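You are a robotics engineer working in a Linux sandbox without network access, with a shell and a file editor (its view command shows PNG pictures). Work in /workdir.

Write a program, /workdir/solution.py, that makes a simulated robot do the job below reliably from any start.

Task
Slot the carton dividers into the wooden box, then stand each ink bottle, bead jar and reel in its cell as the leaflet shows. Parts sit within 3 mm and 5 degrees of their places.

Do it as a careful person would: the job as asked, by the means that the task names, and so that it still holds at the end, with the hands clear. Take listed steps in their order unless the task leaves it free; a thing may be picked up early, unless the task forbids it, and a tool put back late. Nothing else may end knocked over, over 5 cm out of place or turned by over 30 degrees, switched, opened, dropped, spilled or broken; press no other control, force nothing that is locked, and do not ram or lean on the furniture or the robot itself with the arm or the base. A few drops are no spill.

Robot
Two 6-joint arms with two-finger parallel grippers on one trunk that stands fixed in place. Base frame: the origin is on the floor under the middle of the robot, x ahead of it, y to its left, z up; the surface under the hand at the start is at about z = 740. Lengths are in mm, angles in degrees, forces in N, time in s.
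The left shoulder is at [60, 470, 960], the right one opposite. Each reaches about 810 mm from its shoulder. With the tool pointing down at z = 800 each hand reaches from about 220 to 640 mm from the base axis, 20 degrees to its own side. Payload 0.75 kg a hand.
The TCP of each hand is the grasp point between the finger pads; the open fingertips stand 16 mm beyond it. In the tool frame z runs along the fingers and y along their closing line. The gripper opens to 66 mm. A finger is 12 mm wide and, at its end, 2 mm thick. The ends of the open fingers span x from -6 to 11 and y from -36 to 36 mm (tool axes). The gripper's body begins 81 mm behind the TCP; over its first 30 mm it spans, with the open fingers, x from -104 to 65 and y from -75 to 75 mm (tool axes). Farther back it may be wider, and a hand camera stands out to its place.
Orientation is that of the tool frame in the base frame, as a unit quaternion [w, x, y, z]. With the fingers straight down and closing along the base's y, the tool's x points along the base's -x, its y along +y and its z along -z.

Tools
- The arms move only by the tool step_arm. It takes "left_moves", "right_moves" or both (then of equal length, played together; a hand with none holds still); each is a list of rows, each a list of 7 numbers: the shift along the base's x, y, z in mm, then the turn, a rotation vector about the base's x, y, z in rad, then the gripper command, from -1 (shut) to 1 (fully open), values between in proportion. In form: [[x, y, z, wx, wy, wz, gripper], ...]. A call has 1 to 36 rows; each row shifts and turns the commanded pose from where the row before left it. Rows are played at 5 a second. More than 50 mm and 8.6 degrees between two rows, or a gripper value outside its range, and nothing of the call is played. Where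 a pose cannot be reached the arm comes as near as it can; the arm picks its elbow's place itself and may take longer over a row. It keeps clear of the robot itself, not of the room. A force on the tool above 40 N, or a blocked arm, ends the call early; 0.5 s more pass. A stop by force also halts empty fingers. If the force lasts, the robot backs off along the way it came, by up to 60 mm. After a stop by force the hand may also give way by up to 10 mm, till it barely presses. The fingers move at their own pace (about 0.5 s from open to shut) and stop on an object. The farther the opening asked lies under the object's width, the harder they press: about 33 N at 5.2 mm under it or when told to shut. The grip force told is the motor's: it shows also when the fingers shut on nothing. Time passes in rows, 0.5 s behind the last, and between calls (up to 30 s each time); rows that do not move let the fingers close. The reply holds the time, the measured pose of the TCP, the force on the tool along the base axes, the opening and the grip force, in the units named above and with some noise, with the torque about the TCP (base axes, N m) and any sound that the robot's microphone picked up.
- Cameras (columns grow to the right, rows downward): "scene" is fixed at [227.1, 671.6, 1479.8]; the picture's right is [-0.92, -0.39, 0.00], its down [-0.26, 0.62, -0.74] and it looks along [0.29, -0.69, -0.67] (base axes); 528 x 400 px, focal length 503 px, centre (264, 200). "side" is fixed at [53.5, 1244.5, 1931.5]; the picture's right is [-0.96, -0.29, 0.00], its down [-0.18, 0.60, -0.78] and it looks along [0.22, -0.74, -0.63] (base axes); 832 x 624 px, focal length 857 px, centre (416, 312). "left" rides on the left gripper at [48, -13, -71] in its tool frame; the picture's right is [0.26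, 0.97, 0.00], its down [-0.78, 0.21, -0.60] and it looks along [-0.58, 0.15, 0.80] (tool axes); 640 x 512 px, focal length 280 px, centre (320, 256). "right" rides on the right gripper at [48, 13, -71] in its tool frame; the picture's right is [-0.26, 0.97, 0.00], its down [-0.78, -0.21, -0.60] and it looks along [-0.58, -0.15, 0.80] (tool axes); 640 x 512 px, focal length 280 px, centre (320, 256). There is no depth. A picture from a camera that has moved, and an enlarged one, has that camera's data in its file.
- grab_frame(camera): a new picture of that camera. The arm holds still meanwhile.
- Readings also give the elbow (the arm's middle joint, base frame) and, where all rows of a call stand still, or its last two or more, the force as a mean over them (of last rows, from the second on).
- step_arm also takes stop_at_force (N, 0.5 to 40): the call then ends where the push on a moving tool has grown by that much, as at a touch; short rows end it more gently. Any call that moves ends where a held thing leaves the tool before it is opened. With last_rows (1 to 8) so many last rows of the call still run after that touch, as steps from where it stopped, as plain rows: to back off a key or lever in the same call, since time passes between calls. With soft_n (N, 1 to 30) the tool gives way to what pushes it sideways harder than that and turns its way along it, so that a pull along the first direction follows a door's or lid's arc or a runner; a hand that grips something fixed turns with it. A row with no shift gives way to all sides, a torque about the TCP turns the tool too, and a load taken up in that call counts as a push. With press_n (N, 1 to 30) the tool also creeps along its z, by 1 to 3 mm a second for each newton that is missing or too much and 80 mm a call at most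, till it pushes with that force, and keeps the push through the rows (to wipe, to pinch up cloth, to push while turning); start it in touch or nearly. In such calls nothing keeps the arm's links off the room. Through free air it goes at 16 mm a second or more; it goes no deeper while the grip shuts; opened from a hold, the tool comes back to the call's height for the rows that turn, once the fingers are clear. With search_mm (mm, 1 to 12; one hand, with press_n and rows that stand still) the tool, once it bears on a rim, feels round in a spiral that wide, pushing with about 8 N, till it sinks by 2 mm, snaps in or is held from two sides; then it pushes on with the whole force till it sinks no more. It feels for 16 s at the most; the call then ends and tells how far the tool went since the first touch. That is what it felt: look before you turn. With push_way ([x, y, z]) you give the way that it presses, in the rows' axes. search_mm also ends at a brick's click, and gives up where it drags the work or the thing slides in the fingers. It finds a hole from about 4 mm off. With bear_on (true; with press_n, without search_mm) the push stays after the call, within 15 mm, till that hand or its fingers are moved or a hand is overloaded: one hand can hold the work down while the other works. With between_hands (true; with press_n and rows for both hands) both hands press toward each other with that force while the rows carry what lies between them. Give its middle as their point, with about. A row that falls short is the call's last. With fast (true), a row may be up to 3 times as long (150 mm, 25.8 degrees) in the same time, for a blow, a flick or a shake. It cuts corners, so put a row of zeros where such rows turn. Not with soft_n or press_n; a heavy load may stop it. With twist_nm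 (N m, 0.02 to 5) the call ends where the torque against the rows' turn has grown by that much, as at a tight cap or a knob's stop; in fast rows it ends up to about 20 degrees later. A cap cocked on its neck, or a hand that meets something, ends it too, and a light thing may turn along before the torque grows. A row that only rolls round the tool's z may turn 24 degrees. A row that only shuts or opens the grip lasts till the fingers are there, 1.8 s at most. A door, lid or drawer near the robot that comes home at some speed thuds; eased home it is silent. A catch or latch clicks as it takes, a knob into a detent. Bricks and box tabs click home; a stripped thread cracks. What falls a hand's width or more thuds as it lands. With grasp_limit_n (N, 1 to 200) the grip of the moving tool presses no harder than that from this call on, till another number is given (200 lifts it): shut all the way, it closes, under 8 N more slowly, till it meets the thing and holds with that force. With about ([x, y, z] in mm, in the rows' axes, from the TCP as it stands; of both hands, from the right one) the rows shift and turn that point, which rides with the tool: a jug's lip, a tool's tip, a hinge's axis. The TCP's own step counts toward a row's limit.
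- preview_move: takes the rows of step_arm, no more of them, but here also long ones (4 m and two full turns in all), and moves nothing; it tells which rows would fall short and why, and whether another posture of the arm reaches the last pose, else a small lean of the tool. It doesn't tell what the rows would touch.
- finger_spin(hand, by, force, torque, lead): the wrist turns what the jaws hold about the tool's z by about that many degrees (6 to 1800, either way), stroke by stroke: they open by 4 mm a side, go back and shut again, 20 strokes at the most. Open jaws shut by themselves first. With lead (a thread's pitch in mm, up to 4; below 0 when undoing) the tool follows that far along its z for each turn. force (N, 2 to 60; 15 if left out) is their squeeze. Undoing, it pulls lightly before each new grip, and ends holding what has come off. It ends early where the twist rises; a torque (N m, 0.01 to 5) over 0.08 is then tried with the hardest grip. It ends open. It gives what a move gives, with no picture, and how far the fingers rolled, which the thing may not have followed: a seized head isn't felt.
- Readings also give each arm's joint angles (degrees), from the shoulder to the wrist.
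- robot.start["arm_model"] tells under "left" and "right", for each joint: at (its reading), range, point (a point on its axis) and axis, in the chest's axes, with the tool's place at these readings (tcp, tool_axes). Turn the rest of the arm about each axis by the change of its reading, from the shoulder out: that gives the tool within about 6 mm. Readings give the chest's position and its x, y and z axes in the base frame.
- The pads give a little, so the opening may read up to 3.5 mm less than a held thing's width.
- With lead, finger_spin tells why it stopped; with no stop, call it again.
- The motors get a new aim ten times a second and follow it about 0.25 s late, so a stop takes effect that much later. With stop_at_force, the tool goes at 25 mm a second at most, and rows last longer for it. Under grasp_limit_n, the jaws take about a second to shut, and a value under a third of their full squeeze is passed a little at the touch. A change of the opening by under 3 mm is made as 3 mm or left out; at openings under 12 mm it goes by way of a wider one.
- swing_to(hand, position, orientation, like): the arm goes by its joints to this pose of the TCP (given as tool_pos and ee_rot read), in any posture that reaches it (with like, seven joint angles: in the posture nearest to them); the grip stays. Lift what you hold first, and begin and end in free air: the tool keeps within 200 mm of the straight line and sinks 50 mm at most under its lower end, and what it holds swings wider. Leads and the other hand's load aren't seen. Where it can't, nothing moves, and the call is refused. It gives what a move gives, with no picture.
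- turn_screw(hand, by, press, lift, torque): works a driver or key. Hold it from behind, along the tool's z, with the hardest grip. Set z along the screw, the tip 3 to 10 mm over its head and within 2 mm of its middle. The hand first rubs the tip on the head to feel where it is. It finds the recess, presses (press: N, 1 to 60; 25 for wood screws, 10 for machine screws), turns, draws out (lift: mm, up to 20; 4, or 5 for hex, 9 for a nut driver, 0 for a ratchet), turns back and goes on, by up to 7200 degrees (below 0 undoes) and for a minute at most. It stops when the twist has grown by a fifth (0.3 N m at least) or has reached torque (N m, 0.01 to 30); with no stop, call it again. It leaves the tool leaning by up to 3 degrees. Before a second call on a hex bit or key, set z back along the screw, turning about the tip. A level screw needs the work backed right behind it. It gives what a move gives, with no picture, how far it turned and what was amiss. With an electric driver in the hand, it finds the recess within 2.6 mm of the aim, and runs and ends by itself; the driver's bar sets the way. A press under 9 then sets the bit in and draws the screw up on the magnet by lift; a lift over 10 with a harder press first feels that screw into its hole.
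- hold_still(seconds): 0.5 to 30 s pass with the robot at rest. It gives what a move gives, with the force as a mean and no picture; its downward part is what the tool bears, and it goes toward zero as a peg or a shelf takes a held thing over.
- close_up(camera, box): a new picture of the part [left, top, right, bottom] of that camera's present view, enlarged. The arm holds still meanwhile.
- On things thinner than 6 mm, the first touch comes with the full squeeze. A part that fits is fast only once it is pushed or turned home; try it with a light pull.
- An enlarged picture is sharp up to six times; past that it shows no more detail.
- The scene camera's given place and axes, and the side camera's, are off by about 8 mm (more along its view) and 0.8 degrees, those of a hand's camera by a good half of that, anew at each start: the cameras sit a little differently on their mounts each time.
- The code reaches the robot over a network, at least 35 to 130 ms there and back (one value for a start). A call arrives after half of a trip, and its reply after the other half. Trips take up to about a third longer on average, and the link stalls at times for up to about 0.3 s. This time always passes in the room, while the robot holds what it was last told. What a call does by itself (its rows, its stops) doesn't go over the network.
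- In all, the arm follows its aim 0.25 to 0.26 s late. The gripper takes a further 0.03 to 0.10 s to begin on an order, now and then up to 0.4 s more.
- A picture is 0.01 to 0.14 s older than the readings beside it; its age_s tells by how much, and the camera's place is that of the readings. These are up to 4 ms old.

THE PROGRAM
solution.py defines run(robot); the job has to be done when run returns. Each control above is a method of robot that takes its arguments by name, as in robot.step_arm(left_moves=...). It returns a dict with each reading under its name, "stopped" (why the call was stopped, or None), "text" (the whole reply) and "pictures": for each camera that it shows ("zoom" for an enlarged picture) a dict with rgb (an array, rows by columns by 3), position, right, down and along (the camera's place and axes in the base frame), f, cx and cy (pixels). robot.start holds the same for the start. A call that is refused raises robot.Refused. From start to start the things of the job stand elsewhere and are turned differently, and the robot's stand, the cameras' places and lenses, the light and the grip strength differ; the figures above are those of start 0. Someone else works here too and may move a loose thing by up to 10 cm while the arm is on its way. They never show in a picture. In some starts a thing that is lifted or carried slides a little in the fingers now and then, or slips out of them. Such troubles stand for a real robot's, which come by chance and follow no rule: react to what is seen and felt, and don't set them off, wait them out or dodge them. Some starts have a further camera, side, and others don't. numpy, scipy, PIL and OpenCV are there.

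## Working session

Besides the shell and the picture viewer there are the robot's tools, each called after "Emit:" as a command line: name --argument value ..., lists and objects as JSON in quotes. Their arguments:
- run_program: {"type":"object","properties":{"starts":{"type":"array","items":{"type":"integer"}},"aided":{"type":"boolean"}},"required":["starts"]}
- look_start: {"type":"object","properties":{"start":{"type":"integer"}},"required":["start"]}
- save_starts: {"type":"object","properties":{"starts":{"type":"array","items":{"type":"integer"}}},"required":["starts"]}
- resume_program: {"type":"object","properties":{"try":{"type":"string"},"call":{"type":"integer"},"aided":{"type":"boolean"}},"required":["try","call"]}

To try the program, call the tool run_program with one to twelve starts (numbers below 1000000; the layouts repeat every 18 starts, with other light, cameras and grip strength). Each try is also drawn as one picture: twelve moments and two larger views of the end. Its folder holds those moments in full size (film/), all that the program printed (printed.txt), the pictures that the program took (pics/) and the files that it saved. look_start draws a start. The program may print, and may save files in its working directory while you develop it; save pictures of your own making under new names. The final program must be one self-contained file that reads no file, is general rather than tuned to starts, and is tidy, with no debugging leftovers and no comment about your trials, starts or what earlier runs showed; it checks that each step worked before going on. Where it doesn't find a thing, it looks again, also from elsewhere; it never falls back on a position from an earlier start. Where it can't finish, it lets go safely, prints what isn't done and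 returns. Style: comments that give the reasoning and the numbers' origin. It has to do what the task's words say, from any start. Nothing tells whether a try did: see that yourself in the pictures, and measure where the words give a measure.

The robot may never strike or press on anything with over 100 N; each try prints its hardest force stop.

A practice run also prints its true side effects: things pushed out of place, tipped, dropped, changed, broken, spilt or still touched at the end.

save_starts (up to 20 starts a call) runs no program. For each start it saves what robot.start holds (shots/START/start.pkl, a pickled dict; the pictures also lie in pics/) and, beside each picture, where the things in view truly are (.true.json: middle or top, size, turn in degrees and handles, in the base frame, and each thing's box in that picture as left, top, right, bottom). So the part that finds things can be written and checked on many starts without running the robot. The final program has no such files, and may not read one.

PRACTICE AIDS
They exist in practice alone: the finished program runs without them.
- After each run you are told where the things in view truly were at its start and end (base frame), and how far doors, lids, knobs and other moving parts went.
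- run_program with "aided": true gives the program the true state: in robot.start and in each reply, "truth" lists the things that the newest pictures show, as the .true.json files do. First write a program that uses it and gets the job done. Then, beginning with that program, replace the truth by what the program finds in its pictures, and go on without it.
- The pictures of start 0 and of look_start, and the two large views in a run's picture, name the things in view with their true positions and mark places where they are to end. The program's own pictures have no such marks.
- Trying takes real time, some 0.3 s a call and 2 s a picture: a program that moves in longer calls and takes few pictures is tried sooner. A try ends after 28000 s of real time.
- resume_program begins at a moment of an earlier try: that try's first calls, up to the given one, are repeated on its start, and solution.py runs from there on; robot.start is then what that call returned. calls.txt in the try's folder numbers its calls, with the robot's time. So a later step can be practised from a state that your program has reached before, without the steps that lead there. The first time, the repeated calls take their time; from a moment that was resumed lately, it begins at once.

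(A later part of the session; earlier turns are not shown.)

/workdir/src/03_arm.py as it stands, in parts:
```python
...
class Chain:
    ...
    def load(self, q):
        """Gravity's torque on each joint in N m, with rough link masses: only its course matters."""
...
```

```bash
cd /workdir; cat src/08_job.py src/09_job.py; cat exp/drop.py; cat build.py
```

```text
# ---------------------------------------------------------------- putting the parts in

GOOD = 1.9      # of the 3 mm that are allowed, the rest is left for the error of measuring


class Placer(Hands):
    """The ways in which a hop ends. Each begins with the part in the hand."""

    def as_planned(self, hop):
        """Whether the part still sits in the fingers about as the plan has it."""
        hold, planned = hop.arm.hold, hop.grasp.tool
        return norm(hold.local(PAD) - planned(PAD)) < 4 and hold.R[:, 2] @ planned.R[2] > np.cos(6 * DEG)

    def hand_over(self, divider, hop):
        giver, taker = hop.arm, hop.arm.partner
        self.travel(giver, hop.end @ giver.hold.inv())
        self.watch(giver, divider.centre)
        if not self.inspect(giver):
            raise Failed("the divider can't be made out in the hand")
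        if not self.as_planned(hop):
            return
        onward = plan_taking_over(self.scene, taker, divider, divider.pose, giver.pose)
        if not onward:
            raise Failed("the other hand can't get at the divider")
        giver.gripped = giver.gripped @ divider.pose.inv() @ onward.start
        # The open fingers straddle the divider's plane, so within that plane they can't hit it.
        goal = onward.start @ onward.grasp.tool
        back = -divider.pose.R[:, 0] * np.sign(divider.pose.R[1, 0] * taker.sign)
        waiting = goal.shifted(70 * back + 35 * Z)
        if self.arms_gap(taker, self.route(taker, waiting)) < 15:
            self.park(taker)
        self.check(taker, taker.follow(self.route(taker, waiting), opening=40))
        self.look(taker)
        self.move(taker, goal.shifted(22 * Z))
        self.move(taker, goal, 6)
        self.look(giver)
        self.measure_hold(giver, [self.look(taker)])
        self.check(giver, None)
        self.check(taker, taker.set_grip(28, CARD + 2 * GAPE))
        self.grip(taker, divider, onward.grasp)
        self.let_go(giver)
        giver.set_grip(30)
        self.move(giver, giver.pose.shifted(30 * Z - 50 * back))
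        self.park(giver)
        self.check(taker, None)

    def slot_in(self, divider, hop):
        """The grooves leave only 1 mm lengthwise. So one end goes in first, and is drawn up against its wall."""
        arm, box = hop.arm, self.scene.box
        seat, corner = box.pose.inv() @ hop.end, -divider.half * X

        def tool(inward, over_rim, other_end_higher=0):
            R = rot_y(-other_end_higher / (2 * divider.half))
            return box.pose @ seat @ Pose(corner + [inward, 0, CARD_HEIGHT + over_rim] - R @ corner, R) @ arm.hold.inv()

        def heights():
            """Of the two ends over the floor."""
            if not self.inspect(arm):
                raise Failed("the divider can't be made out in the hand")
            ends = (box.pose @ seat).local(divider.pose([corner, -corner]))
            say("  ends", ends - [corner, -corner], arm.force)  #DEV
            return ends[:, 2]

        def lower(mm, *goals):
            self.check(arm, arm.through([tool(*goal) for goal in goals], mm))
            return heights()
        self.travel(arm, tool(0, 0))
        self.watch(arm, box.pose(seat.p + RIM * Z), hop.end.R[:, 1])
        heights()
        if not self.as_planned(hop):
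            return
        for attempt in range(4):
            draw = -1.5 - attempt * 0.7
            lower(8, (1.5, 12, 16))
            self.move(arm, tool(1.5, 5, 16), 4)
            self.settle(arm, tool(1.5, 5, 16), limits(0.9, 2.5, 0.8, 0.4), arm.hold(corner / 2), 5)
            if (lower(3, (1.5, -8, 16))[0] < CARD_HEIGHT - 3
                    and lower(2, (draw, -8, 16), (draw, -8, 8), (draw, -9, 0)).max() < CARD_HEIGHT - 3
                    and any(lower(3, (0, -CARD_HEIGHT + short)).max() < 4 for short in (1, -1))):
                break
            self.move(arm, arm.pose.shifted(Z * max(2, MAT_Z + RIM + 6 - divider.pose(divider.hull)[:, 2].min())), 4)
        else:
            raise Failed("the divider does not go into its grooves")
        if all(self.scene.error(other) < IN_CELL for other in self.scene.dividers):
            self.return_box(arm, seat)
        self.let_go(arm)
        divider.pose = box.pose @ seat
        self.rise(arm)
        views = [self.zoom(arm.partner, box), self.look(arm)]
        self.confirm(box, views, 1.2)
        self.measure_seat(divider, views)

    def return_box(self, arm, seat):
        """Slotting in draws the loose box along by a few mm. The last divider serves as a handle to put it back."""
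        box = self.scene.box
        for _ in range(6):
            if norm(box.home(box.hull) - box.pose(box.hull)).max() > 1:
                play = np.clip(box.home(seat.p) - box.pose(seat.p), -0.4, 0.4)      # of the divider in its grooves
                goal = (box.home @ seat @ arm.hold.inv()).shifted(play + 0.7 * Z)
                self.check(arm, arm.nudge(goal, limits(0.3, 1.2, 0.6, 0.15), arm.hold.p))
                self.inspect(arm)
                say("  box off", box.pose.minus(box.home) * [1, 1, 1, 0, 0, 57.3], arm.miss(goal, arm.hold.p) * [1, 1, 1, 57.3, 57.3, 57.3])  #DEV

    def measure_seat(self, divider, views):
        """The grooves leave a divider nothing but to stand too high, at one end or both."""
        def fitted(height):
            fit = fit_edges(lambda x, view: outline_at(divider, seat @ Pose(Z * height).nudged(x), view),
                            [0.3, 0.3, 2, 0.01, 0.02, 0.002], views, (6, 3, 2), self.scene.in_sight(divider))
            return fit.share - 0.02 * height, fit.shown, seat @ Pose(Z * height).nudged(fit.x)
        seat = self.scene.box.pose @ divider.home
        share, shown, pose = max(map(fitted, (0, 2.5, 5)), key=lambda found: found[0])
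        say("  seat", share, shown, seat.local(pose([-divider.half * X, divider.half * X])))  #DEV
        if share > 0.4:
            divider.pose = pose
        elif shown > 30:
            divider.lose()

    def carrying_to(self, hop, end, height):
        """The tool's pose for the item at that height over its end pose, as it now sits in the fingers."""
        planned, hold = (end @ hop.grasp.tool).R, hop.arm.hold
        R = rot(turn_between(planned @ hold.R[:, 2], end.R[:, 2])) @ planned
        return Pose(end.p + Z * height - R @ hold.p, R)

    def set_down(self, thing, hop):
        arm = hop.arm
        self.travel(arm, self.carrying_to(hop, hop.end, 0))
        self.measure_hold(arm, [self.look(arm)])
        if not self.as_planned(hop):
            return
        self.move(arm, self.carrying_to(hop, hop.end, 10), 10)
        self.measure_hold(arm, [self.look(arm)])
        self.check(arm, arm.through([self.carrying_to(hop, hop.end, -1)], 3))
        self.let_go(arm)
        thing.pose = hop.end
        self.rise(arm)
        self.confirm(thing, [self.look(arm)])

    def stand_in_cell(self, item, hop):
        arm, box = hop.arm, self.scene.box

        def tool(height):
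            return self.carrying_to(hop, Pose(box.pose(item.home.p), hop.end.R), height)
        self.travel(arm, tool(0))
        self.watch(arm, box.pose(60 * Z))
        self.inspect(arm)
        if not self.as_planned(hop):
            return
        self.move(arm, tool(CARD_HEIGHT + 9), 10)
        self.inspect(arm)
        if not self.as_planned(hop):
            return
        self.settle(arm, tool(CARD_HEIGHT + 9), limits(1.5, 4, 1.5), arm.hold.p, 4)
        self.check(arm, arm.through([tool(5)], 6))
        self.inspect(arm)
        if norm(item.pose.p - box.pose(item.home.p)) > 13:
            raise Failed(f"the {item.name} does not go into its cell")
        for last_try in (False, False, True):
            self.move(arm, tool(0.5), 2)
            self.settle(arm, tool(0.5), limits(0.6, 1.5, 1.2), arm.hold.p, 4)
            say("  down", arm.miss(tool(0), arm.hold.p) * [1, 1, 1, 57.3, 57.3, 57.3], arm.force)  #DEV
            grasp = Grasp(Pose(box.pose(item.home.p), hop.end.R).inv() @ tool(0), arm.width)
            self.let_go(arm)
            item.pose = Pose(box.pose(item.home.p), hop.end.R)
            views = [self.zoom(arm.partner, item), self.look(arm)]
            self.confirm(box, views, 1.2)
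            self.confirm(item, views, 1.5)
            say("  placed", box.pose.local(item.pose.p) - item.home.p)  #DEV
            if self.scene.error(item) < GOOD - 0.3 or last_try:
                break
            self.grip(arm, item, grasp)
            self.move(arm, tool(3), 2)
        self.rise(arm)


# ---------------------------------------------------------------- the job

class Job(Placer):

    # Where a hand looks on its side: x and y from the mat's middle, and how it is turned.
    TOUR = ((-80, 260, 0), (70, 300, -20), (-190, 300, 0), (-200, 150, -60), (-200, 30, -10), (0, 90, -10))

    def __init__(self, robot, scene):
        super().__init__(robot, scene)
        self.unfound, self.tours = [], 0
        # Far rows first and the middle before the sides: a leaning hand then passes over empty cells.
        self.order = sorted(scene.items, key=lambda item: (-item.home.p[0], abs(item.home.p[1])))

    def know_hand(self, arm):
        """Measure where the camera sits on the hand, and what the opening reads with nothing in the fingers."""
        x, y, _ = self.TOUR[0]
        self.travel(arm, viewpoints(self.scene, arm, self.scene.mat([x, -arm.sign * y, 20]), 300)[0])
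        arm.set_grip(0, 0, 0)
        arm.empty = arm.opening
        say("empty", arm.empty, arm.squeeze)  #DEV
        for opening in (24, 34, 16):
            pictures = []
            for step in (opening, OPEN):
                arm.set_grip(step)
                pictures.append(arm.picture())
            if arm.measure_mount(pictures):
                return

    def find_in(self, views):
        views = [view for view in views if view and view.located]
        if views:
            Finder(self.scene, views).all_lost()
        say("found; lost:", [t.name for t in self.scene.lost()])  #DEV

    def search(self):
        """Look for all that is missing: where it last was, then everywhere, from other angles each time."""
        scene = self.scene
        for thing in scene.lost():
            if thing.last_pose and not thing.pose:
                spot = np.r_[thing.last_pose(thing.middle)[:2], MAT_Z + 20]
                self.find_in([self.look_at(self.nearest(spot)[0], spot, 290, 10, turn) for turn in (20, -45)])
        for _ in range(2):
            if scene.lost():
                views, (shift, swing) = [], ((0, 0), (50, -35), (-30, 30))[self.tours % 3]
                for arm in self.arms:
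                    views += [self.look_at(arm, scene.mat([x + shift, -arm.sign * (y - shift), 20]), 290, 10, turn + swing)
                              for x, y, turn in self.TOUR]
                    self.park(arm)
                self.tours += 1
                self.find_in(views)
        self.unfound = scene.lost()
        scene.racks = scene.racks or [Rack(divider.pose) for divider in scene.dividers if divider.pose]

    def recover(self):
        """After a failed step: note what has left a hand, and get both hands up and clear."""
        for arm in self.arms:
            if arm.held and not self.has_it(arm):
                arm.held.lose()
                arm.held = None
        for arm in self.arms:
            if self.lowest(arm, arm.pose) < CRUISE - 10:
                self.rise(arm)

    def plan(self, part, direct):
        """The part to move next, and how. That is a neighbour if it stands in the way."""
        scene = self.scene
        if isinstance(part, Divider):
            return part, plan_divider(scene, self.arms, part)
        hop = plan_item(scene, self.arms, part, direct)
        if hop is None and not any(arm.held for arm in self.arms):
            others = sorted((item for item in scene.items if item is not part and item.pose),
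                            key=lambda item: norm(item.centre - part.centre))
            for neighbour in sorted(others[:6], key=lambda item: scene.error(item) < IN_CELL):     # loose ones first
                with scene.supposing({neighbour: None}):
                    helps = plan_item(scene, self.arms, part, direct)
                aside = helps and plan_item(scene, self.arms, neighbour, False)
                if aside:
                    return neighbour, aside
        return part, hop

    def carry_out(self, part, hop):
        say(part.name, hopstr(hop))  #DEV
        if hop.arm.held is not part:
            self.take(part, hop)
        if isinstance(part, Divider):
            (self.slot_in if hop.last else self.hand_over)(part, hop)
        else:
            (self.stand_in_cell if hop.last else self.set_down)(part, hop)

    def bring(self, part, direct=True):
        """Hop by hop to its place or, if not direct, to a resting place. After a mishap, look and plan anew."""
        scene, failures = self.scene, 0
        for _ in range(16):
            try:
                self.recover()
                if set(scene.lost()) - set(self.unfound):
                    self.search()
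                held = next((arm.held for arm in self.arms if arm.held), None)
                if not part.pose or not scene.box.pose or failures > 5 or (not held and scene.error(part) < GOOD):
                    break
                mover, hop = self.plan(held or part, direct and held in (None, part))
                if not hop:
                    print(f"No way to move the {mover.name} just now.")
                    break
                self.carry_out(mover, hop)
                if not direct and mover is part and not hop.arm.held:
                    break
            except (Failed, self.robot.Refused) as failure:
                print(f"While bringing the {part.name}: {failure}.")
                failures += 1
        self.empty_hands()

    def empty_hands(self):
        """Put down whatever is still held: an item on a free spot, a divider back in a rack."""
        for arm in self.arms * 3:
            try:
                self.recover()
                thing = arm.held
                if thing:
                    places = resting_places(self.scene, thing) if isinstance(thing, Item) else [
                        Place(rack.pose) for rack in self.scene.racks if self.scene.distance(rack.pose([15 * Z]), thing)[0] > 3]
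                    hops = [cheapest_hop(self.scene, [arm], thing, [Place(thing.pose), place]) for place in places]
                    if any(hops):
                        self.set_down(thing, min(hops, key=cost_of))
            except (Failed, self.robot.Refused) as failure:
                print(f"While emptying the {arm.hand} hand: {failure}.")

    def fetch_from_behind(self):
        """An item behind the box is reached low over it. Where earlier ones would bar that, it comes forward now."""
        scene = self.scene
        for n, item in enumerate(self.order):
            if n and item.pose and scene.box.pose and norm(item.centre - scene.box.centre) < 300:
                with scene.supposing({earlier: scene.box.pose @ earlier.home for earlier in self.order[:n]}):
                    in_turn = cost_of(plan_item(scene, self.arms, item))
                if in_turn > REGRASP:
                    with scene.supposing({earlier: None for earlier in self.order[:n]}):
                        free, fetched = (cost_of(plan_item(scene, self.arms, item, direct)) for direct in (True, False))
                    say("behind?", item.name, in_turn, free, fetched)  #DEV
                    if free + 1.5 < in_turn and fetched < in_turn + REGRASP / 2:
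                        self.bring(item, direct=False)

    def check_box(self):
        """Measure all that is in the box afresh, from above."""
        scene, views = self.scene, []
        for arm in self.arms:
            view = self.look_at(arm, scene.box.pose([0, -30 * arm.sign, 40]), 210, 12)
            if view and view.located:
                views.append(self.zoom(arm, scene.box))
            self.park(arm)
        if views:
            self.confirm(scene.box, views, 1.2)
            for part in scene.parts:
                if scene.error(part) < IN_CELL:
                    if isinstance(part, Divider):
                        self.measure_seat(part, views)
                    elif self.refit(part, views) is False:
                        part.lose()
        say("errors", np.array([scene.error(part) for part in scene.parts]), scene.mat.local(scene.box.pose.p), rotvec(scene.mat.R.T @ scene.box.pose.R) / DEG)  #DEV

    def undone(self):
        return [part for part in self.scene.dividers + self.order if self.scene.error(part) >= GOOD]

    def work(self):
        for arm in self.arms:
            self.know_hand(arm)
        for divider in self.scene.dividers:
            self.bring(divider)
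        self.fetch_from_behind()
        for _ in range(4):
            for part in self.undone():
                self.bring(part)
            self.unfound = []
            try:
                if self.scene.box.pose:
                    self.check_box()
            except Failed as failure:
                print(f"While checking the box: {failure}.")
            if not self.undone():
                return


def run(robot):
    robot = Spy(robot)  #DEV
    job = Job(robot, Scene(find_mat(View(robot.start["pictures"]["scene"]))[0]))
    try:
        job.work()
    except (Failed, robot.Refused) as failure:
        print(f"Stopping: {failure}.")
        job.empty_hands()
    except Abort:  #DEV
        print("ABORTED")  #DEV
    finally:  #DEV
        dump()  #DEV
    wrong = [part.name for part in job.undone() if job.scene.error(part) > 3]
    print(" " * 3000)  #DEV
    print("Not in place: " + ", ".join(wrong) + "." if wrong else "All parts are in place.")


def run(robot):
    robot = Spy(robot)
    job = Job(robot, Scene(find_mat(View(robot.start["pictures"]["scene"]))[0])); scene = job.scene
    rng = np.random.default_rng(int(abs(robot.start["left_tool_pos"][0]) * 10))
    try:
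        for arm in job.arms: job.know_hand(arm)
        for divider in scene.dividers: job.bring(divider)
        done = 0
        for i in rng.permutation(11):
            item = scene.items[i]; hop = item.pose and plan_item(scene, job.arms, item)
            if not hop or not hop.last or hop.cost > 3 or done >= 4: continue
            try:
                arm = hop.arm; job.take(item, hop)
                goal = job.carrying_to(hop, Pose(scene.box.pose(item.home.p), hop.end.R), 0)
                path = job.route(arm, goal)
                if job.arms_gap(arm, path + [arm.joints(goal)]) < 25: job.park(arm.partner)
                aims = []
                for q in path: aims += arm.between(aims[-1] if aims else arm.aim_q, q - arm.hang(q), 48, 8.3 * DEG)
                k = max(0, len(aims) - int(rng.integers(0, 4))); aims += aims[-1:] * 4
                arm.play(aims, [0] * k + [arm.width + 8] * (len(aims) - k))
                arm.held = None; item.lose(); done += 1; say("dropped", item.name, len(aims) - 4 - k)
                for a in job.arms:
                    for tilt, turn in ((12, 0), (35, -30)):
                        job.look_at(a, scene.box.pose([0, 0, 40]), 250, tilt, turn); note("truth", name=item.name, truth=robot.truth, n=NPIC[0])
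                    job.park(a)
            except Failed as f: print(f); job.recover()
    except Abort: print("ABORTED")
    finally: dump()
    print(" " * 3000)
import sys,glob
final='--final' in sys.argv; extra=[a for a in sys.argv[1:] if a!='--final']
F=sorted(glob.glob('/workdir/src/[0-9]*.py')); F=[F[1],F[0]]+F[2:]+extra
t=''.join(open(f).read() for f in F)
if final: t=''.join(l for l in t.splitlines(True) if not l.rstrip().endswith('#DEV')).rstrip()+'\n'
compile(t,'s','exec'); open('/workdir/solution.py','w').write(t); print(len(t.splitlines()),'lines')
```

Emit:
run_program --starts '[0,18,36,54,59,61,62,63,66,69]' --aided true

```text
start 0: the program ran to its end; ended at 572 s after 388 calls; force stops 0; side effects: none; picture: runs/016_start0/film.png
truly, at the start (base frame, mm): long divider middle [565.0, 245.0, 760.0], turned -90.0 degrees; long divider middle [605.0, 245.0, 760.0], turned -90.0 degrees; short divider middle [445.0, 245.0, 760.0], turned -90.0 degrees; short divider middle [485.0, 245.0, 760.0], turned -90.0 degrees; short divider middle [525.0, 245.0, 760.0], turned -90.0 degrees; red ink bottle middle [661.0, -35.0, 778.0], turned 47.0 degrees; yellow ink bottle middle [328.0, -10.0, 769.0], turned 44.0 degrees; green ink bottle middle [623.0, -328.0, 778.0], turned 136.0 degrees; blue ink bottle middle [507.0, -339.0, 778.0], turned 79.0 degrees; pink bead jar middle [408.0, -285.0, 772.0], turned 169.0 degrees; teal bead jar middle [681.0, 141.0, 772.0], turned -166.0 degrees; purple bead jar middle [651.0, -133.0, 772.0], turned 159.0 degrees; orange bead jar middle [635.0, 84.0, 772.0], turned 15.0 degrees; white thread reel middle [648.0, -197.0, 775.0], turned 157.0 degrees; brown thread reel middle [532.0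, -235.0, 775.0], turned 127.0 degrees; grey thread reel middle [685.0, -364.0, 775.0], turned -20.0 degrees
truly, at the end (base frame, mm): long divider middle [504.0, -14.0, 765.0], turned -91.0 degrees; long divider middle [548.0, -14.0, 765.0], turned -91.0 degrees; short divider middle [527.0, 30.0, 765.0], turned -1.0 degrees; short divider middle [526.0, -14.0, 765.0], turned -1.0 degrees; short divider middle [526.0, -59.0, 765.0], turned 179.0 degrees; red ink bottle middle [661.0, -35.0, 778.0], turned 47.0 degrees; yellow ink bottle middle [328.0, -10.0, 769.0], turned 44.0 degrees; green ink bottle middle [613.0, -150.0, 778.0], turned 140.0 degrees; blue ink bottle middle [507.0, -339.0, 778.0], turned 79.0 degrees; pink bead jar middle [529.0, 52.0, 777.0], turned 30.0 degrees; teal bead jar middle [529.0, 10.0, 777.0], turned 139.0 degrees; purple bead jar middle [651.0, -133.0, 772.0], turned 159.0 degrees; orange bead jar middle [635.0, 84.0, 772.0], turned 15.0 degrees; white thread reel middle [495.0, 34.0, 802.0], turned -122.0 degrees; brown thread reel middle [532.0, -235.0, 775.0], turned 127.0 degrees; grey thread reel middle [685.0, -364.0, 775.0], turned -20.0 degrees

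start 18: the program ran to its end; ended at 535 s after 363 calls; force stops 0; side effects: none; picture: runs/016_start18/film.png
truly, at the start (base frame, mm): long divider middle [565.0, 245.0, 760.0], turned -90.0 degrees; long divider middle [605.0, 245.0, 760.0], turned -90.0 degrees; short divider middle [445.0, 245.0, 760.0], turned -90.0 degrees; short divider middle [485.0, 245.0, 760.0], turned -90.0 degrees; short divider middle [525.0, 245.0, 760.0], turned -90.0 degrees; red ink bottle middle [661.0, -35.0, 778.0], turned 47.0 degrees; yellow ink bottle middle [328.0, -10.0, 769.0], turned 44.0 degrees; green ink bottle middle [623.0, -328.0, 778.0], turned 136.0 degrees; blue ink bottle middle [507.0, -339.0, 778.0], turned 79.0 degrees; pink bead jar middle [408.0, -285.0, 772.0], turned 169.0 degrees; teal bead jar middle [681.0, 141.0, 772.0], turned -166.0 degrees; purple bead jar middle [651.0, -133.0, 772.0], turned 159.0 degrees; orange bead jar middle [635.0, 84.0, 772.0], turned 15.0 degrees; white thread reel middle [648.0, -197.0, 775.0], turned 157.0 degrees; brown thread reel middle [532.0, -235.0, 775.0], turned 127.0 degrees; grey thread reel middle [685.0, -364.0, 775.0], turned -20.0 degrees
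truly, at the end (base frame, mm): long divider middle [548.0, -14.0, 765.0], turned -90.0 degrees; long divider middle [503.0, -13.0, 765.0], turned -90.0 degrees; short divider middle [526.0, 32.0, 765.0], turned 0.0 degrees; short divider middle [526.0, -58.0, 765.0], turned 0.0 degrees; short divider middle [526.0, -14.0, 765.0], turned 0.0 degrees; red ink bottle middle [661.0, -35.0, 778.0], turned 47.0 degrees; yellow ink bottle middle [328.0, -10.0, 769.0], turned 44.0 degrees; green ink bottle middle [572.0, -35.0, 783.0], turned -117.0 degrees; blue ink bottle middle [577.0, -146.0, 778.0], turned 68.0 degrees; pink bead jar middle [408.0, -285.0, 772.0], turned 169.0 degrees; teal bead jar middle [681.0, 141.0, 772.0], turned -166.0 degrees; purple bead jar middle [651.0, -133.0, 772.0], turned 159.0 degrees; orange bead jar middle [635.0, 84.0, 772.0], turned 15.0 degrees; white thread reel middle [532.0, 54.0, 782.0], turned -127.0 degrees; brown thread reel middle [474.0, 16.0, 782.0], turned 142.0 degrees; grey thread reel middle [685.0, -364.0, 775.0], turned -20.0 degrees

start 36: the program ran to its end; ended at 589 s after 395 calls; force stops 0; side effects: none; picture: runs/016_start36/film.png
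truly, at the start (base frame, mm): long divider middle [565.0, 245.0, 760.0], turned -90.0 degrees; long divider middle [605.0, 245.0, 760.0], turned -90.0 degrees; short divider middle [445.0, 245.0, 760.0], turned -90.0 degrees; short divider middle [485.0, 245.0, 760.0], turned -90.0 degrees; short divider middle [525.0, 245.0, 760.0], turned -90.0 degrees; red ink bottle middle [661.0, -35.0, 778.0], turned 47.0 degrees; yellow ink bottle middle [328.0, -10.0, 769.0], turned 44.0 degrees; green ink bottle middle [623.0, -328.0, 778.0], turned 136.0 degrees; blue ink bottle middle [507.0, -339.0, 778.0], turned 79.0 degrees; pink bead jar middle [408.0, -285.0, 772.0], turned 169.0 degrees; teal bead jar middle [681.0, 141.0, 772.0], turned -166.0 degrees; purple bead jar middle [651.0, -133.0, 772.0], turned 159.0 degrees; orange bead jar middle [635.0, 84.0, 772.0], turned 15.0 degrees; white thread reel middle [648.0, -197.0, 775.0], turned 157.0 degrees; brown thread reel middle [532.0, -235.0, 775.0], turned 127.0 degrees; grey thread reel middle [685.0, -364.0, 775.0], turned -20.0 degrees
truly, at the end (base frame, mm): long divider middle [501.0, -15.0, 765.0], turned -91.0 degrees; long divider middle [547.0, -16.0, 765.0], turned -91.0 degrees; short divider middle [525.0, 30.0, 765.0], turned -1.0 degrees; short divider middle [524.0, -15.0, 765.0], turned -1.0 degrees; short divider middle [523.0, -60.0, 765.0], turned -1.0 degrees; red ink bottle middle [661.0, -35.0, 778.0], turned 47.0 degrees; yellow ink bottle middle [573.0, 2.0, 783.0], turned 149.0 degrees; green ink bottle middle [569.0, -33.0, 783.0], turned -142.0 degrees; blue ink bottle middle [507.0, -339.0, 778.0], turned 79.0 degrees; pink bead jar middle [408.0, -285.0, 772.0], turned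 169.0 degrees; teal bead jar middle [681.0, 141.0, 772.0], turned -166.0 degrees; purple bead jar middle [522.0, -43.0, 783.0], turned 138.0 degrees; orange bead jar middle [635.0, 84.0, 772.0], turned 15.0 degrees; white thread reel middle [483.0, 54.0, 780.0], turned -148.0 degrees; brown thread reel middle [532.0, -235.0, 775.0], turned 127.0 degrees; grey thread reel middle [685.0, -364.0, 775.0], turned -20.0 degrees

start 54: the program ran to its end; ended at 558 s after 386 calls; force stops 0; side effects: none; picture: runs/016_start54/film.png
truly, at the start (base frame, mm): long divider middle [565.0, 245.0, 760.0], turned -90.0 degrees; long divider middle [605.0, 245.0, 760.0], turned -90.0 degrees; short divider middle [445.0, 245.0, 760.0], turned -90.0 degrees; short divider middle [485.0, 245.0, 760.0], turned -90.0 degrees; short divider middle [525.0, 245.0, 760.0], turned -90.0 degrees; red ink bottle middle [661.0, -35.0, 778.0], turned 47.0 degrees; yellow ink bottle middle [328.0, -10.0, 769.0], turned 44.0 degrees; green ink bottle middle [623.0, -328.0, 778.0], turned 136.0 degrees; blue ink bottle middle [507.0, -339.0, 778.0], turned 79.0 degrees; pink bead jar middle [408.0, -285.0, 772.0], turned 169.0 degrees; teal bead jar middle [681.0, 141.0, 772.0], turned -166.0 degrees; purple bead jar middle [651.0, -133.0, 772.0], turned 159.0 degrees; orange bead jar middle [635.0, 84.0, 772.0], turned 15.0 degrees; white thread reel middle [648.0, -197.0, 775.0], turned 157.0 degrees; brown thread reel middle [532.0, -235.0, 775.0], turned 127.0 degrees; grey thread reel middle [685.0, -364.0, 775.0], turned -20.0 degrees
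truly, at the end (base frame, mm): long divider middle [502.0, -15.0, 765.0], turned -91.0 degrees; long divider middle [547.0, -15.0, 765.0], turned -91.0 degrees; short divider middle [525.0, 30.0, 765.0], turned -1.0 degrees; short divider middle [524.0, -15.0, 765.0], turned -1.0 degrees; short divider middle [524.0, -60.0, 765.0], turned 179.0 degrees; red ink bottle middle [662.0, -35.0, 778.0], turned 51.0 degrees; yellow ink bottle middle [566.0, 3.0, 783.0], turned 151.0 degrees; green ink bottle middle [627.0, -102.0, 765.0], turned -86.0 degrees; blue ink bottle middle [570.0, -75.0, 780.0], turned 31.0 degrees; pink bead jar middle [408.0, -285.0, 772.0], turned 169.0 degrees; teal bead jar middle [681.0, 141.0, 772.0], turned -166.0 degrees; purple bead jar middle [651.0, -134.0, 772.0], turned 158.0 degrees; orange bead jar middle [635.0, 84.0, 772.0], turned 15.0 degrees; white thread reel middle [472.0, 57.0, 784.0], turned -119.0 degrees; brown thread reel middle [532.0, -235.0, 775.0], turned 127.0 degrees; grey thread reel middle [685.0, -364.0, 775.0], turned -20.0 degrees

start 59: the program ran to its end; ended at 601 s after 402 calls; force stops 0; side effects: none; picture: runs/016_start59/film.png
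truly, at the start (base frame, mm): long divider middle [565.0, 195.0, 760.0], turned -90.0 degrees; long divider middle [605.0, 195.0, 760.0], turned -90.0 degrees; short divider middle [445.0, 195.0, 760.0], turned -90.0 degrees; short divider middle [485.0, 195.0, 760.0], turned -90.0 degrees; short divider middle [525.0, 195.0, 760.0], turned -90.0 degrees; red ink bottle middle [672.0, -198.0, 778.0], turned -2.0 degrees; yellow ink bottle middle [401.0, -193.0, 778.0], turned 80.0 degrees; green ink bottle middle [714.0, -330.0, 769.0], turned -138.0 degrees; blue ink bottle middle [652.0, -437.0, 778.0], turned 125.0 degrees; pink bead jar middle [377.0, -413.0, 763.0], turned -154.0 degrees; teal bead jar middle [636.0, 62.0, 772.0], turned -140.0 degrees; purple bead jar middle [505.0, -272.0, 772.0], turned 125.0 degrees; orange bead jar middle [582.0, -240.0, 772.0], turned 58.0 degrees; white thread reel middle [672.0, -117.0, 775.0], turned -5.0 degrees; brown thread reel middle [667.0, -272.0, 775.0], turned 85.0 degrees; grey thread reel middle [642.0, -345.0, 775.0], turned 48.0 degrees
truly, at the end (base frame, mm): long divider middle [501.0, -65.0, 765.0], turned -90.0 degrees; long divider middle [546.0, -65.0, 765.0], turned -90.0 degrees; short divider middle [524.0, -21.0, 765.0], turned 0.0 degrees; short divider middle [524.0, -65.0, 765.0], turned -1.0 degrees; short divider middle [523.0, -110.0, 765.0], turned 180.0 degrees; red ink bottle middle [561.0, 10.0, 785.0], turned 31.0 degrees; yellow ink bottle middle [401.0, -193.0, 778.0], turned 80.0 degrees; green ink bottle middle [714.0, -330.0, 769.0], turned -138.0 degrees; blue ink bottle middle [564.0, -125.0, 781.0], turned 119.0 degrees; pink bead jar middle [377.0, -413.0, 763.0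], turned -154.0 degrees; teal bead jar middle [636.0, 62.0, 772.0], turned -140.0 degrees; purple bead jar middle [505.0, -272.0, 772.0], turned 125.0 degrees; orange bead jar middle [527.0, -129.0, 782.0], turned 131.0 degrees; white thread reel middle [672.0, -117.0, 775.0], turned -5.0 degrees; brown thread reel middle [667.0, -272.0, 775.0], turned 85.0 degrees; grey thread reel middle [472.0, -79.0, 782.0], turned 18.0 degrees

start 61: the program ran to its end; ended at 542 s after 333 calls; force stops 0; side effects: none; picture: runs/016_start61/film.png
truly, at the start (base frame, mm): long divider middle [565.0, 245.0, 760.0], turned -90.0 degrees; long divider middle [605.0, 245.0, 760.0], turned -90.0 degrees; short divider middle [445.0, 245.0, 760.0], turned -90.0 degrees; short divider middle [485.0, 245.0, 760.0], turned -90.0 degrees; short divider middle [525.0, 245.0, 760.0], turned -90.0 degrees; red ink bottle middle [649.0, -202.0, 778.0], turned -19.0 degrees; yellow ink bottle middle [304.0, -30.0, 769.0], turned 56.0 degrees; green ink bottle middle [593.0, -283.0, 778.0], turned -79.0 degrees; blue ink bottle middle [510.0, -330.0, 778.0], turned -90.0 degrees; pink bead jar middle [296.0, -264.0, 763.0], turned 177.0 degrees; teal bead jar middle [633.0, 0.0, 772.0], turned 62.0 degrees; purple bead jar middle [525.0, -193.0, 772.0], turned 100.0 degrees; orange bead jar middle [580.0, -175.0, 772.0], turned -90.0 degrees; white thread reel middle [681.0, -68.0, 775.0], turned 54.0 degrees; brown thread reel middle [672.0, -148.0, 775.0], turned -99.0 degrees; grey thread reel middle [601.0, -371.0, 775.0], turned 31.0 degrees
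truly, at the end (base frame, mm): long divider middle [547.0, -14.0, 765.0], turned -90.0 degrees; long divider middle [503.0, -14.0, 765.0], turned -90.0 degrees; short divider middle [525.0, 31.0, 765.0], turned 0.0 degrees; short divider middle [525.0, -14.0, 765.0], turned 0.0 degrees; short divider middle [525.0, -59.0, 765.0], turned 0.0 degrees; red ink bottle middle [649.0, -202.0, 778.0], turned -19.0 degrees; yellow ink bottle middle [573.0, 9.0, 783.0], turned 147.0 degrees; green ink bottle middle [562.0, -29.0, 784.0], turned 8.0 degrees; blue ink bottle middle [510.0, -330.0, 778.0], turned -90.0 degrees; pink bead jar middle [296.0, -264.0, 763.0], turned 177.0 degrees; teal bead jar middle [633.0, 0.0, 772.0], turned 62.0 degrees; purple bead jar middle [525.0, -193.0, 772.0], turned 100.0 degrees; orange bead jar middle [580.0, -175.0, 772.0], turned -90.0 degrees; white thread reel middle [681.0, -68.0, 775.0], turned 54.0 degrees; brown thread reel middle [481.0, 13.0, 780.0], turned -117.0 degrees; grey thread reel middle [473.0, -30.0, 782.0], turned -27.0 degrees

start 62: the program ran to its end; ended at 512 s after 366 calls; force stops 0; side effects: none; picture: runs/016_start62/film.png
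truly, at the start (base frame, mm): long divider middle [565.0, 245.0, 760.0], turned -90.0 degrees; long divider middle [605.0, 245.0, 760.0], turned -90.0 degrees; short divider middle [445.0, 245.0, 760.0], turned -90.0 degrees; short divider middle [485.0, 245.0, 760.0], turned -90.0 degrees; short divider middle [525.0, 245.0, 760.0], turned -90.0 degrees; red ink bottle middle [580.0, -237.0, 778.0], turned -90.0 degrees; yellow ink bottle middle [344.0, -31.0, 769.0], turned 152.0 degrees; green ink bottle middle [570.0, -347.0, 778.0], turned 12.0 degrees; blue ink bottle middle [643.0, -375.0, 778.0], turned -76.0 degrees; pink bead jar middle [412.0, -372.0, 772.0], turned -47.0 degrees; teal bead jar middle [631.0, -70.0, 772.0], turned 180.0 degrees; purple bead jar middle [510.0, -237.0, 772.0], turned -90.0 degrees; orange bead jar middle [543.0, -163.0, 772.0], turned 159.0 degrees; white thread reel middle [650.0, -237.0, 775.0], turned -90.0 degrees; brown thread reel middle [634.0, -10.0, 775.0], turned 14.0 degrees; grey thread reel middle [624.0, -309.0, 775.0], turned 2.0 degrees
truly, at the end (base frame, mm): long divider middle [503.0, -15.0, 765.0], turned -91.0 degrees; long divider middle [548.0, -15.0, 765.0], turned -91.0 degrees; short divider middle [526.0, 30.0, 765.0], turned -1.0 degrees; short divider middle [525.0, -15.0, 765.0], turned 179.0 degrees; short divider middle [525.0, -60.0, 765.0], turned 0.0 degrees; red ink bottle middle [580.0, -237.0, 778.0], turned -90.0 degrees; yellow ink bottle middle [575.0, 11.0, 783.0], turned -100.0 degrees; green ink bottle middle [570.0, -347.0, 778.0], turned 12.0 degrees; blue ink bottle middle [643.0, -375.0, 778.0], turned -76.0 degrees; pink bead jar middle [412.0, -372.0, 772.0],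 turned -47.0 degrees; teal bead jar middle [521.0, 8.0, 782.0], turned -103.0 degrees; purple bead jar middle [510.0, -237.0, 772.0], turned -90.0 degrees; orange bead jar middle [543.0, -163.0, 772.0], turned 159.0 degrees; white thread reel middle [481.0, 52.0, 780.0], turned -32.0 degrees; brown thread reel middle [634.0, -10.0, 775.0], turned 14.0 degrees; grey thread reel middle [473.0, -29.0, 782.0], turned -11.0 degrees

start 63: the program ran to its end; ended at 583 s after 387 calls; force stops 0; side effects: none; picture: runs/016_start63/film.png
truly, at the start (base frame, mm): long divider middle [565.0, 245.0, 760.0], turned -90.0 degrees; long divider middle [605.0, 245.0, 760.0], turned -90.0 degrees; short divider middle [445.0, 245.0, 760.0], turned -90.0 degrees; short divider middle [485.0, 245.0, 760.0], turned -90.0 degrees; short divider middle [525.0, 245.0, 760.0], turned -90.0 degrees; red ink bottle middle [580.0, -237.0, 778.0], turned -90.0 degrees; yellow ink bottle middle [398.0, -26.0, 778.0], turned 39.0 degrees; green ink bottle middle [583.0, -375.0, 778.0], turned -157.0 degrees; blue ink bottle middle [525.0, -365.0, 778.0], turned 105.0 degrees; pink bead jar middle [468.0, -275.0, 772.0], turned 178.0 degrees; teal bead jar middle [587.0, -162.0, 772.0], turned 53.0 degrees; purple bead jar middle [641.0, -41.0, 772.0], turned -159.0 degrees; orange bead jar middle [631.0, 107.0, 772.0], turned 10.0 degrees; white thread reel middle [684.0, -127.0, 775.0], turned -87.0 degrees; brown thread reel middle [510.0, -175.0, 775.0], turned -90.0 degrees; grey thread reel middle [522.0, -306.0, 775.0], turned -86.0 degrees
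truly, at the end (base frame, mm): long divider middle [501.0, -16.0, 765.0], turned -91.0 degrees; long divider middle [546.0, -16.0, 765.0], turned -91.0 degrees; short divider middle [524.0, 29.0, 765.0], turned -1.0 degrees; short divider middle [523.0, -16.0, 765.0], turned -1.0 degrees; short divider middle [522.0, -61.0, 765.0], turned 179.0 degrees; red ink bottle middle [577.0, 59.0, 783.0], turned -38.0 degrees; yellow ink bottle middle [398.0, -26.0, 778.0], turned 39.0 degrees; green ink bottle middle [583.0, -375.0, 778.0], turned -157.0 degrees; blue ink bottle middle [525.0, -365.0, 778.0], turned 105.0 degrees; pink bead jar middle [468.0, -275.0, 772.0], turned 178.0 degrees; teal bead jar middle [522.0, 47.0, 782.0], turned -68.0 degrees; purple bead jar middle [641.0, -41.0, 772.0], turned -159.0 degrees; orange bead jar middle [631.0, 107.0, 772.0], turned 10.0 degrees; white thread reel middle [525.0, -2.0, 783.0], turned -48.0 degrees; brown thread reel middle [477.0, 12.0, 783.0], turned -19.0 degrees; grey thread reel middle [522.0, -306.0, 775.0], turned -86.0 degrees

start 66: the program ran to its end; ended at 570 s after 389 calls; force stops 0; side effects: none; picture: runs/016_start66/film.png
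truly, at the start (base frame, mm): long divider middle [565.0, 245.0, 760.0], turned -90.0 degrees; long divider middle [605.0, 245.0, 760.0], turned -90.0 degrees; short divider middle [445.0, 245.0, 760.0], turned -90.0 degrees; short divider middle [485.0, 245.0, 760.0], turned -90.0 degrees; short divider middle [525.0, 245.0, 760.0], turned -90.0 degrees; red ink bottle middle [643.0, -111.0, 778.0], turned 147.0 degrees; yellow ink bottle middle [398.0, -94.0, 778.0], turned -151.0 degrees; green ink bottle middle [582.0, -377.0, 778.0], turned -95.0 degrees; blue ink bottle middle [712.0, -319.0, 769.0], turned 71.0 degrees; pink bead jar middle [404.0, -348.0, 772.0], turned 102.0 degrees; teal bead jar middle [639.0, 39.0, 772.0], turned -149.0 degrees; purple bead jar middle [531.0, -227.0, 772.0], turned -65.0 degrees; orange bead jar middle [580.0, -175.0, 772.0], turned -90.0 degrees; white thread reel middle [650.0, -237.0, 775.0], turned -90.0 degrees; brown thread reel middle [510.0, -175.0, 775.0], turned -90.0 degrees; grey thread reel middle [595.0, -265.0, 775.0], turned -42.0 degrees
truly, at the end (base frame, mm): long divider middle [502.0, -15.0, 765.0], turned -91.0 degrees; long divider middle [547.0, -15.0, 765.0], turned -91.0 degrees; short divider middle [525.0, 30.0, 765.0], turned 180.0 degrees; short divider middle [525.0, -15.0, 765.0], turned -1.0 degrees; short divider middle [524.0, -60.0, 765.0], turned 179.0 degrees; red ink bottle middle [571.0, 49.0, 783.0], turned -171.0 degrees; yellow ink bottle middle [566.0, 7.0, 783.0], turned -178.0 degrees; green ink bottle middle [582.0, -377.0, 778.0], turned -95.0 degrees; blue ink bottle middle [712.0, -319.0, 769.0], turned 71.0 degrees; pink bead jar middle [404.0, -348.0, 772.0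], turned 102.0 degrees; teal bead jar middle [639.0, 39.0, 772.0], turned -150.0 degrees; purple bead jar middle [531.0, -227.0, 772.0], turned -65.0 degrees; orange bead jar middle [519.0, -76.0, 781.0], turned 10.0 degrees; white thread reel middle [650.0, -237.0, 775.0], turned -90.0 degrees; brown thread reel middle [510.0, -175.0, 775.0], turned -90.0 degrees; grey thread reel middle [544.0, -132.0, 775.0], turned -29.0 degrees

start 69: the program ran to its end; ended at 484 s after 315 calls; force stops 0; side effects: none; picture: runs/016_start69/film.png
truly, at the start (base frame, mm): long divider middle [565.0, 245.0, 760.0], turned -90.0 degrees; long divider middle [605.0, 245.0, 760.0], turned -90.0 degrees; short divider middle [445.0, 245.0, 760.0], turned -90.0 degrees; short divider middle [485.0, 245.0, 760.0], turned -90.0 degrees; short divider middle [525.0, 245.0, 760.0], turned -90.0 degrees; red ink bottle middle [580.0, -237.0, 778.0], turned -90.0 degrees; yellow ink bottle middle [340.0, -88.0, 769.0], turned -88.0 degrees; green ink bottle middle [625.0, -392.0, 778.0], turned -6.0 degrees; blue ink bottle middle [571.0, -354.0, 778.0], turned -153.0 degrees; pink bead jar middle [302.0, -227.0, 763.0], turned -18.0 degrees; teal bead jar middle [646.0, -129.0, 772.0], turned 1.0 degrees; purple bead jar middle [510.0, -237.0, 772.0], turned -90.0 degrees; orange bead jar middle [580.0, -175.0, 772.0], turned -90.0 degrees; white thread reel middle [650.0, -237.0, 775.0], turned -90.0 degrees; brown thread reel middle [631.0, -61.0, 775.0], turned 26.0 degrees; grey thread reel middle [663.0, -312.0, 775.0], turned -7.0 degrees
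truly, at the end (base frame, mm): long divider middle [502.0, -14.0, 765.0], turned -90.0 degrees; long divider middle [547.0, -15.0, 765.0], turned -90.0 degrees; short divider middle [525.0, 31.0, 765.0], turned 0.0 degrees; short divider middle [525.0, -14.0, 765.0], turned 180.0 degrees; short divider middle [524.0, -59.0, 765.0], turned 0.0 degrees; red ink bottle middle [580.0, -237.0, 778.0], turned -90.0 degrees; yellow ink bottle middle [340.0, -88.0, 769.0], turned -88.0 degrees; green ink bottle middle [560.0, -33.0, 786.0], turned 94.0 degrees; blue ink bottle middle [572.0, -73.0, 786.0], turned 173.0 degrees; pink bead jar middle [302.0, -227.0, 763.0], turned -18.0 degrees; teal bead jar middle [646.0, -129.0, 772.0], turned 1.0 degrees; purple bead jar middle [510.0, -237.0, 772.0], turned -90.0 degrees; orange bead jar middle [540.0, -108.0, 799.0], turned -74.0 degrees; white thread reel middle [650.0, -237.0, 775.0], turned -90.0 degrees; brown thread reel middle [631.0, -61.0, 775.0], turned 26.0 degrees; grey thread reel middle [484.0, -36.0, 780.0], turned -39.0 degrees
```

```bash
cd /workdir; python3 build.py; cat lib.py; ./py - <<E
import pickle
L=pickle.load(open('runs/016_start0/log.pkl','rb'))
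T=[l for l in L if l['kind']=='truth']
print(len(T)); print(T[0]['name'],T[0]['n']); print([t for t in T[0]['truth']][:30] if isinstance(T[0]['truth'],list) else T[0]['truth'].keys())
E
```

```text
2170 lines
import sys,glob; sys.path.insert(0,'/workdir')
from dev import *
for _f in sorted(glob.glob('/workdir/src/[0-9]*.py')): exec(compile(open(_f).read(),_f,'exec'))
OFF={0:0,1:50,2:100,3:0,4:0,5:-50,6:0,7:0,8:0,9:0,10:100,11:-50,12:0,13:100,14:50,15:0,16:-100,17:0}
def true_mat(s): return Pose([544.7,-15.25+OFF[s%18],749.])
def draw(view,pts,col=(0,255,0),im=None,k=2):
    if im is None: im=cv2.resize(view.rgb,None,fx=k,fy=k,interpolation=cv2.INTER_CUBIC)
    for u in view.px(pts):
        if np.abs(u).max()<1e4: cv2.circle(im,tuple(np.round(((u+.5)*k-.5)*16).astype(int).tolist()),12,col,-1,cv2.LINE_AA,4)
    return im
def vrect(v,*a): return rect(v.rgb,v.pose.p,v.pose.R,v.f,*(v.centre+.5),*a)
def loadlog(run): return pickle.load(open(run+'/log.pkl','rb'))
def picfiles(run): return [f for f in sorted(glob.glob(f'{run}/pics/*.png'),key=lambda f:int(f.split('/')[-1].split('_')[0])) if '/000_' not in f]
def loadview(run,n,L=None,true=False):
    l=[l for l in (L or loadlog(run)) if l['kind']=='view' and l['n']==n][0]
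    v=View(loadpic(picfiles(run)[n-1])); v.pose=Pose(*l['mount']); v.opening=l['opening']; Arm.hide_fingers(v,v)
    v.pose=Pose(*l['cam']); v.light=l['light']; v.located=l['located']; v.l=l; v.mat=Pose(*l['mat'])
    if true: T=true_mat(int(run.split('start')[-1])); v.pose=T@v.mat.inv()@v.pose; v.mat=T
    return v
def last(s): return sorted(glob.glob(f'runs/*_start{s}'))[-1]
def truth0(s):
    T={}
    for f in glob.glob(f'shots/{s%18}/pics/*.true.json')+glob.glob(f'shots/{s%18}/*.true.json'):
        j=json.load(open(f)); j=j if isinstance(j,list) else j['things']
        for t in j:
            if 'divider' not in t['name']: T[t['name'].split()[0]]=t
    B={17:(323,-245,766),1:(345,-257,766),2:(398.7,-204.4,775),3:(377,-373,766),11:(337.5,-307.4,766),13:(348,-185,756),14:(352,-298,756),16:(285,-391,766),4:(440,-237,775),6:(461,-353,775)}
    if s%18 in B: c=B[s%18]; T['black']=dict(centre=np.array(c,float),tilt=90*(c[2]==756),yaw=90)
    return T
def allviews(run,true=True,zoom=False):
    L=loadlog(run); return [loadview(run,l['n'],L,true) for l in L if l['kind']=='view' and (zoom or not l.get('zoom'))]
def true_scene(s):
    S=Scene(true_mat(s)); T=truth0(s)
    for it in S.items:
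        if it.colour in T:
            t=T[it.colour]; R=np.eye(3) if t['tilt']<30 else rot_z(t['yaw']*DEG+np.pi/2)@rot_y(np.pi/2)
            if R[2,2]<.5 and R[:,2]@((t['centre']-S.mat.p)*[1,1,0])<0: R=rot_z(np.pi)@R
            it.pose=Pose(t['centre']-R@it.middle,R)
    return S
SURV=[17,19,20,21,22,24,29,31,32,34]
class FakeRobot:
    def __init__(s,n): s.start=pickle.load(open(f'shots/{n%18}/start.pkl','rb'))
def full_scene(s):
    S=true_scene(s); S.box.pose=Pose([525,-15+OFF[s%18],749])
    for d,x in zip(S.dividers,(565,605,445,485,525)): d.pose=Pose([x,245+OFF[s%18],749],rot_z(-np.pi/2)); S.racks.append(Rack(d.pose))
    return S,Hands(FakeRobot(s),S).arms
def scene_of(v):
    S=Scene(v.mat)
    for t,p in zip([S.box]+S.dividers+S.items,v.l['things']): t.pose=p and Pose(*p)
    return S
def overlay(run,ns,cols=2,w=900,names=None,crop=None):
    from mont import mont
    L=loadlog(run); ims=[]
    for n in ns:
        v=loadview(run,n,L); S=scene_of(v); im=None
        for t in S.things():
            if names is None or any(k in t.name for k in names):
                p,_,f=outline_at(t,t.pose,v); f=f&S.in_sight(t)(v,p)&v.shows(v.px(p)); im=draw(v,p[f],im=im,k=3)
        if im is None: im=draw(v,np.zeros((0,3)),k=3)
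        if crop: im=np.ascontiguousarray(im[crop[1]*3:crop[3]*3,crop[0]*3:crop[2]*3])
        cv2.putText(im,'%d %s %s'%(n,v.l['hand'],v.l.get('by')),(5,40),0,1.3,(255,255,0),2); ims.append(im)
    mont('pics/m.png',ims,cols,w)
def plays(run,t0,t1):
    np.set_printoptions(precision=1,suppress=True,linewidth=220)
    for l in loadlog(run):
        if l['kind']=='play' and t0<l['t']<t1: print('%.0f'%l['t'],l['hand'][0],l['rows'],Pose(l['p'],l['R'])(PAD),'o',l['opening'],'F',l['force'].round(),'q',(l['q']/DEG).round(),'off',(l['q']-l['aim'])/DEG,'trim',l['trim'][:3]/DEG)
16
green bottle 129
[{'name': 'long divider', 'centre': [503.0, -14.0, 765.0], 'size': [183.0, 2.0, 22.0], 'yaw': -91.0, 'tilt': 0, 'foot_top_z': [754.0, 776.0]}, {'name': 'long divider', 'centre': [548.0, -14.0, 765.0], 'size': [183.0, 2.0, 22.0], 'yaw': -91.0, 'tilt': 0, 'foot_top_z': [754.0, 776.0]}, {'name': 'short divider', 'centre': [527.0, 30.0, 765.0], 'size': [138.0, 2.0, 22.0], 'yaw': -1.0, 'tilt': 0, 'foot_top_z': [754.0, 776.0]}, {'name': 'short divider', 'centre': [526.0, -14.0, 765.0], 'size': [138.0, 2.0, 22.0], 'yaw': -1.0, 'tilt': 0, 'foot_top_z': [754.0, 776.0]}, {'name': 'short divider', 'centre': [526.0, -59.0, 765.0], 'size': [138.0, 2.0, 22.0], 'yaw': 179.0, 'tilt': 0, 'foot_top_z': [754.0, 776.0]}, {'name': 'red ink bottle', 'centre': [661.0, -35.0, 778.0], 'size': [33.0, 33.0, 58.0], 'yaw': 47.0, 'tilt': 0, 'foot_top_z': [749.0, 807.0]}, {'name': 'yellow ink bottle', 'centre': [328.0, -10.0, 769.0], 'size': [33.0, 33.0, 58.0], 'yaw': 44.0, 'tilt': 0, 'foot_top_z': [740.0, 798.0]}, {'name': 'green ink bottle', 'centre': [613.0, -150.0, 778.0], 'size': [33.0, 33.0, 58.0], 'yaw': 139.0, 'tilt': 0, 'foot_top_z': [749.0, 807.0]}, {'name': 'blue ink bottle', 'centre': [507.0, -339.0, 778.0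], 'size': [33.0, 33.0, 58.0], 'yaw': 79.0, 'tilt': 0, 'foot_top_z': [749.0, 807.0]}, {'name': 'pink bead jar', 'centre': [408.0, -285.0, 772.0], 'size': [34.0, 34.0, 47.0], 'yaw': 169.0, 'tilt': 0, 'foot_top_z': [749.0, 796.0]}, {'name': 'teal bead jar', 'centre': [681.0, 141.0, 772.0], 'size': [34.0, 34.0, 47.0], 'yaw': -166.0, 'tilt': 0, 'foot_top_z': [749.0, 796.0]}, {'name': 'purple bead jar', 'centre': [651.0, -133.0, 772.0], 'size': [34.0, 34.0, 47.0], 'yaw': 159.0, 'tilt': 0, 'foot_top_z': [749.0, 796.0]}, {'name': 'orange bead jar', 'centre': [635.0, 84.0, 772.0], 'size': [34.0, 34.0, 47.0], 'yaw': 15.0, 'tilt': 0, 'foot_top_z': [749.0, 796.0]}, {'name': 'white thread reel', 'centre': [648.0, -197.0, 775.0], 'size': [32.0, 32.0, 52.0], 'yaw': 157.0, 'tilt': 0, 'foot_top_z': [749.0, 801.0]}, {'name': 'brown thread reel', 'centre': [532.0, -235.0, 775.0], 'size': [32.0, 32.0, 52.0], 'yaw': 127.0, 'tilt': 0, 'foot_top_z': [749.0, 801.0]}, {'name': 'grey thread reel', 'centre': [685.0, -364.0, 775.0], 'size': [32.0, 32.0, 52.0], 'yaw': -20.0, 'tilt': 0, 'foot_top_z': [749.0, 801.0]}]
```

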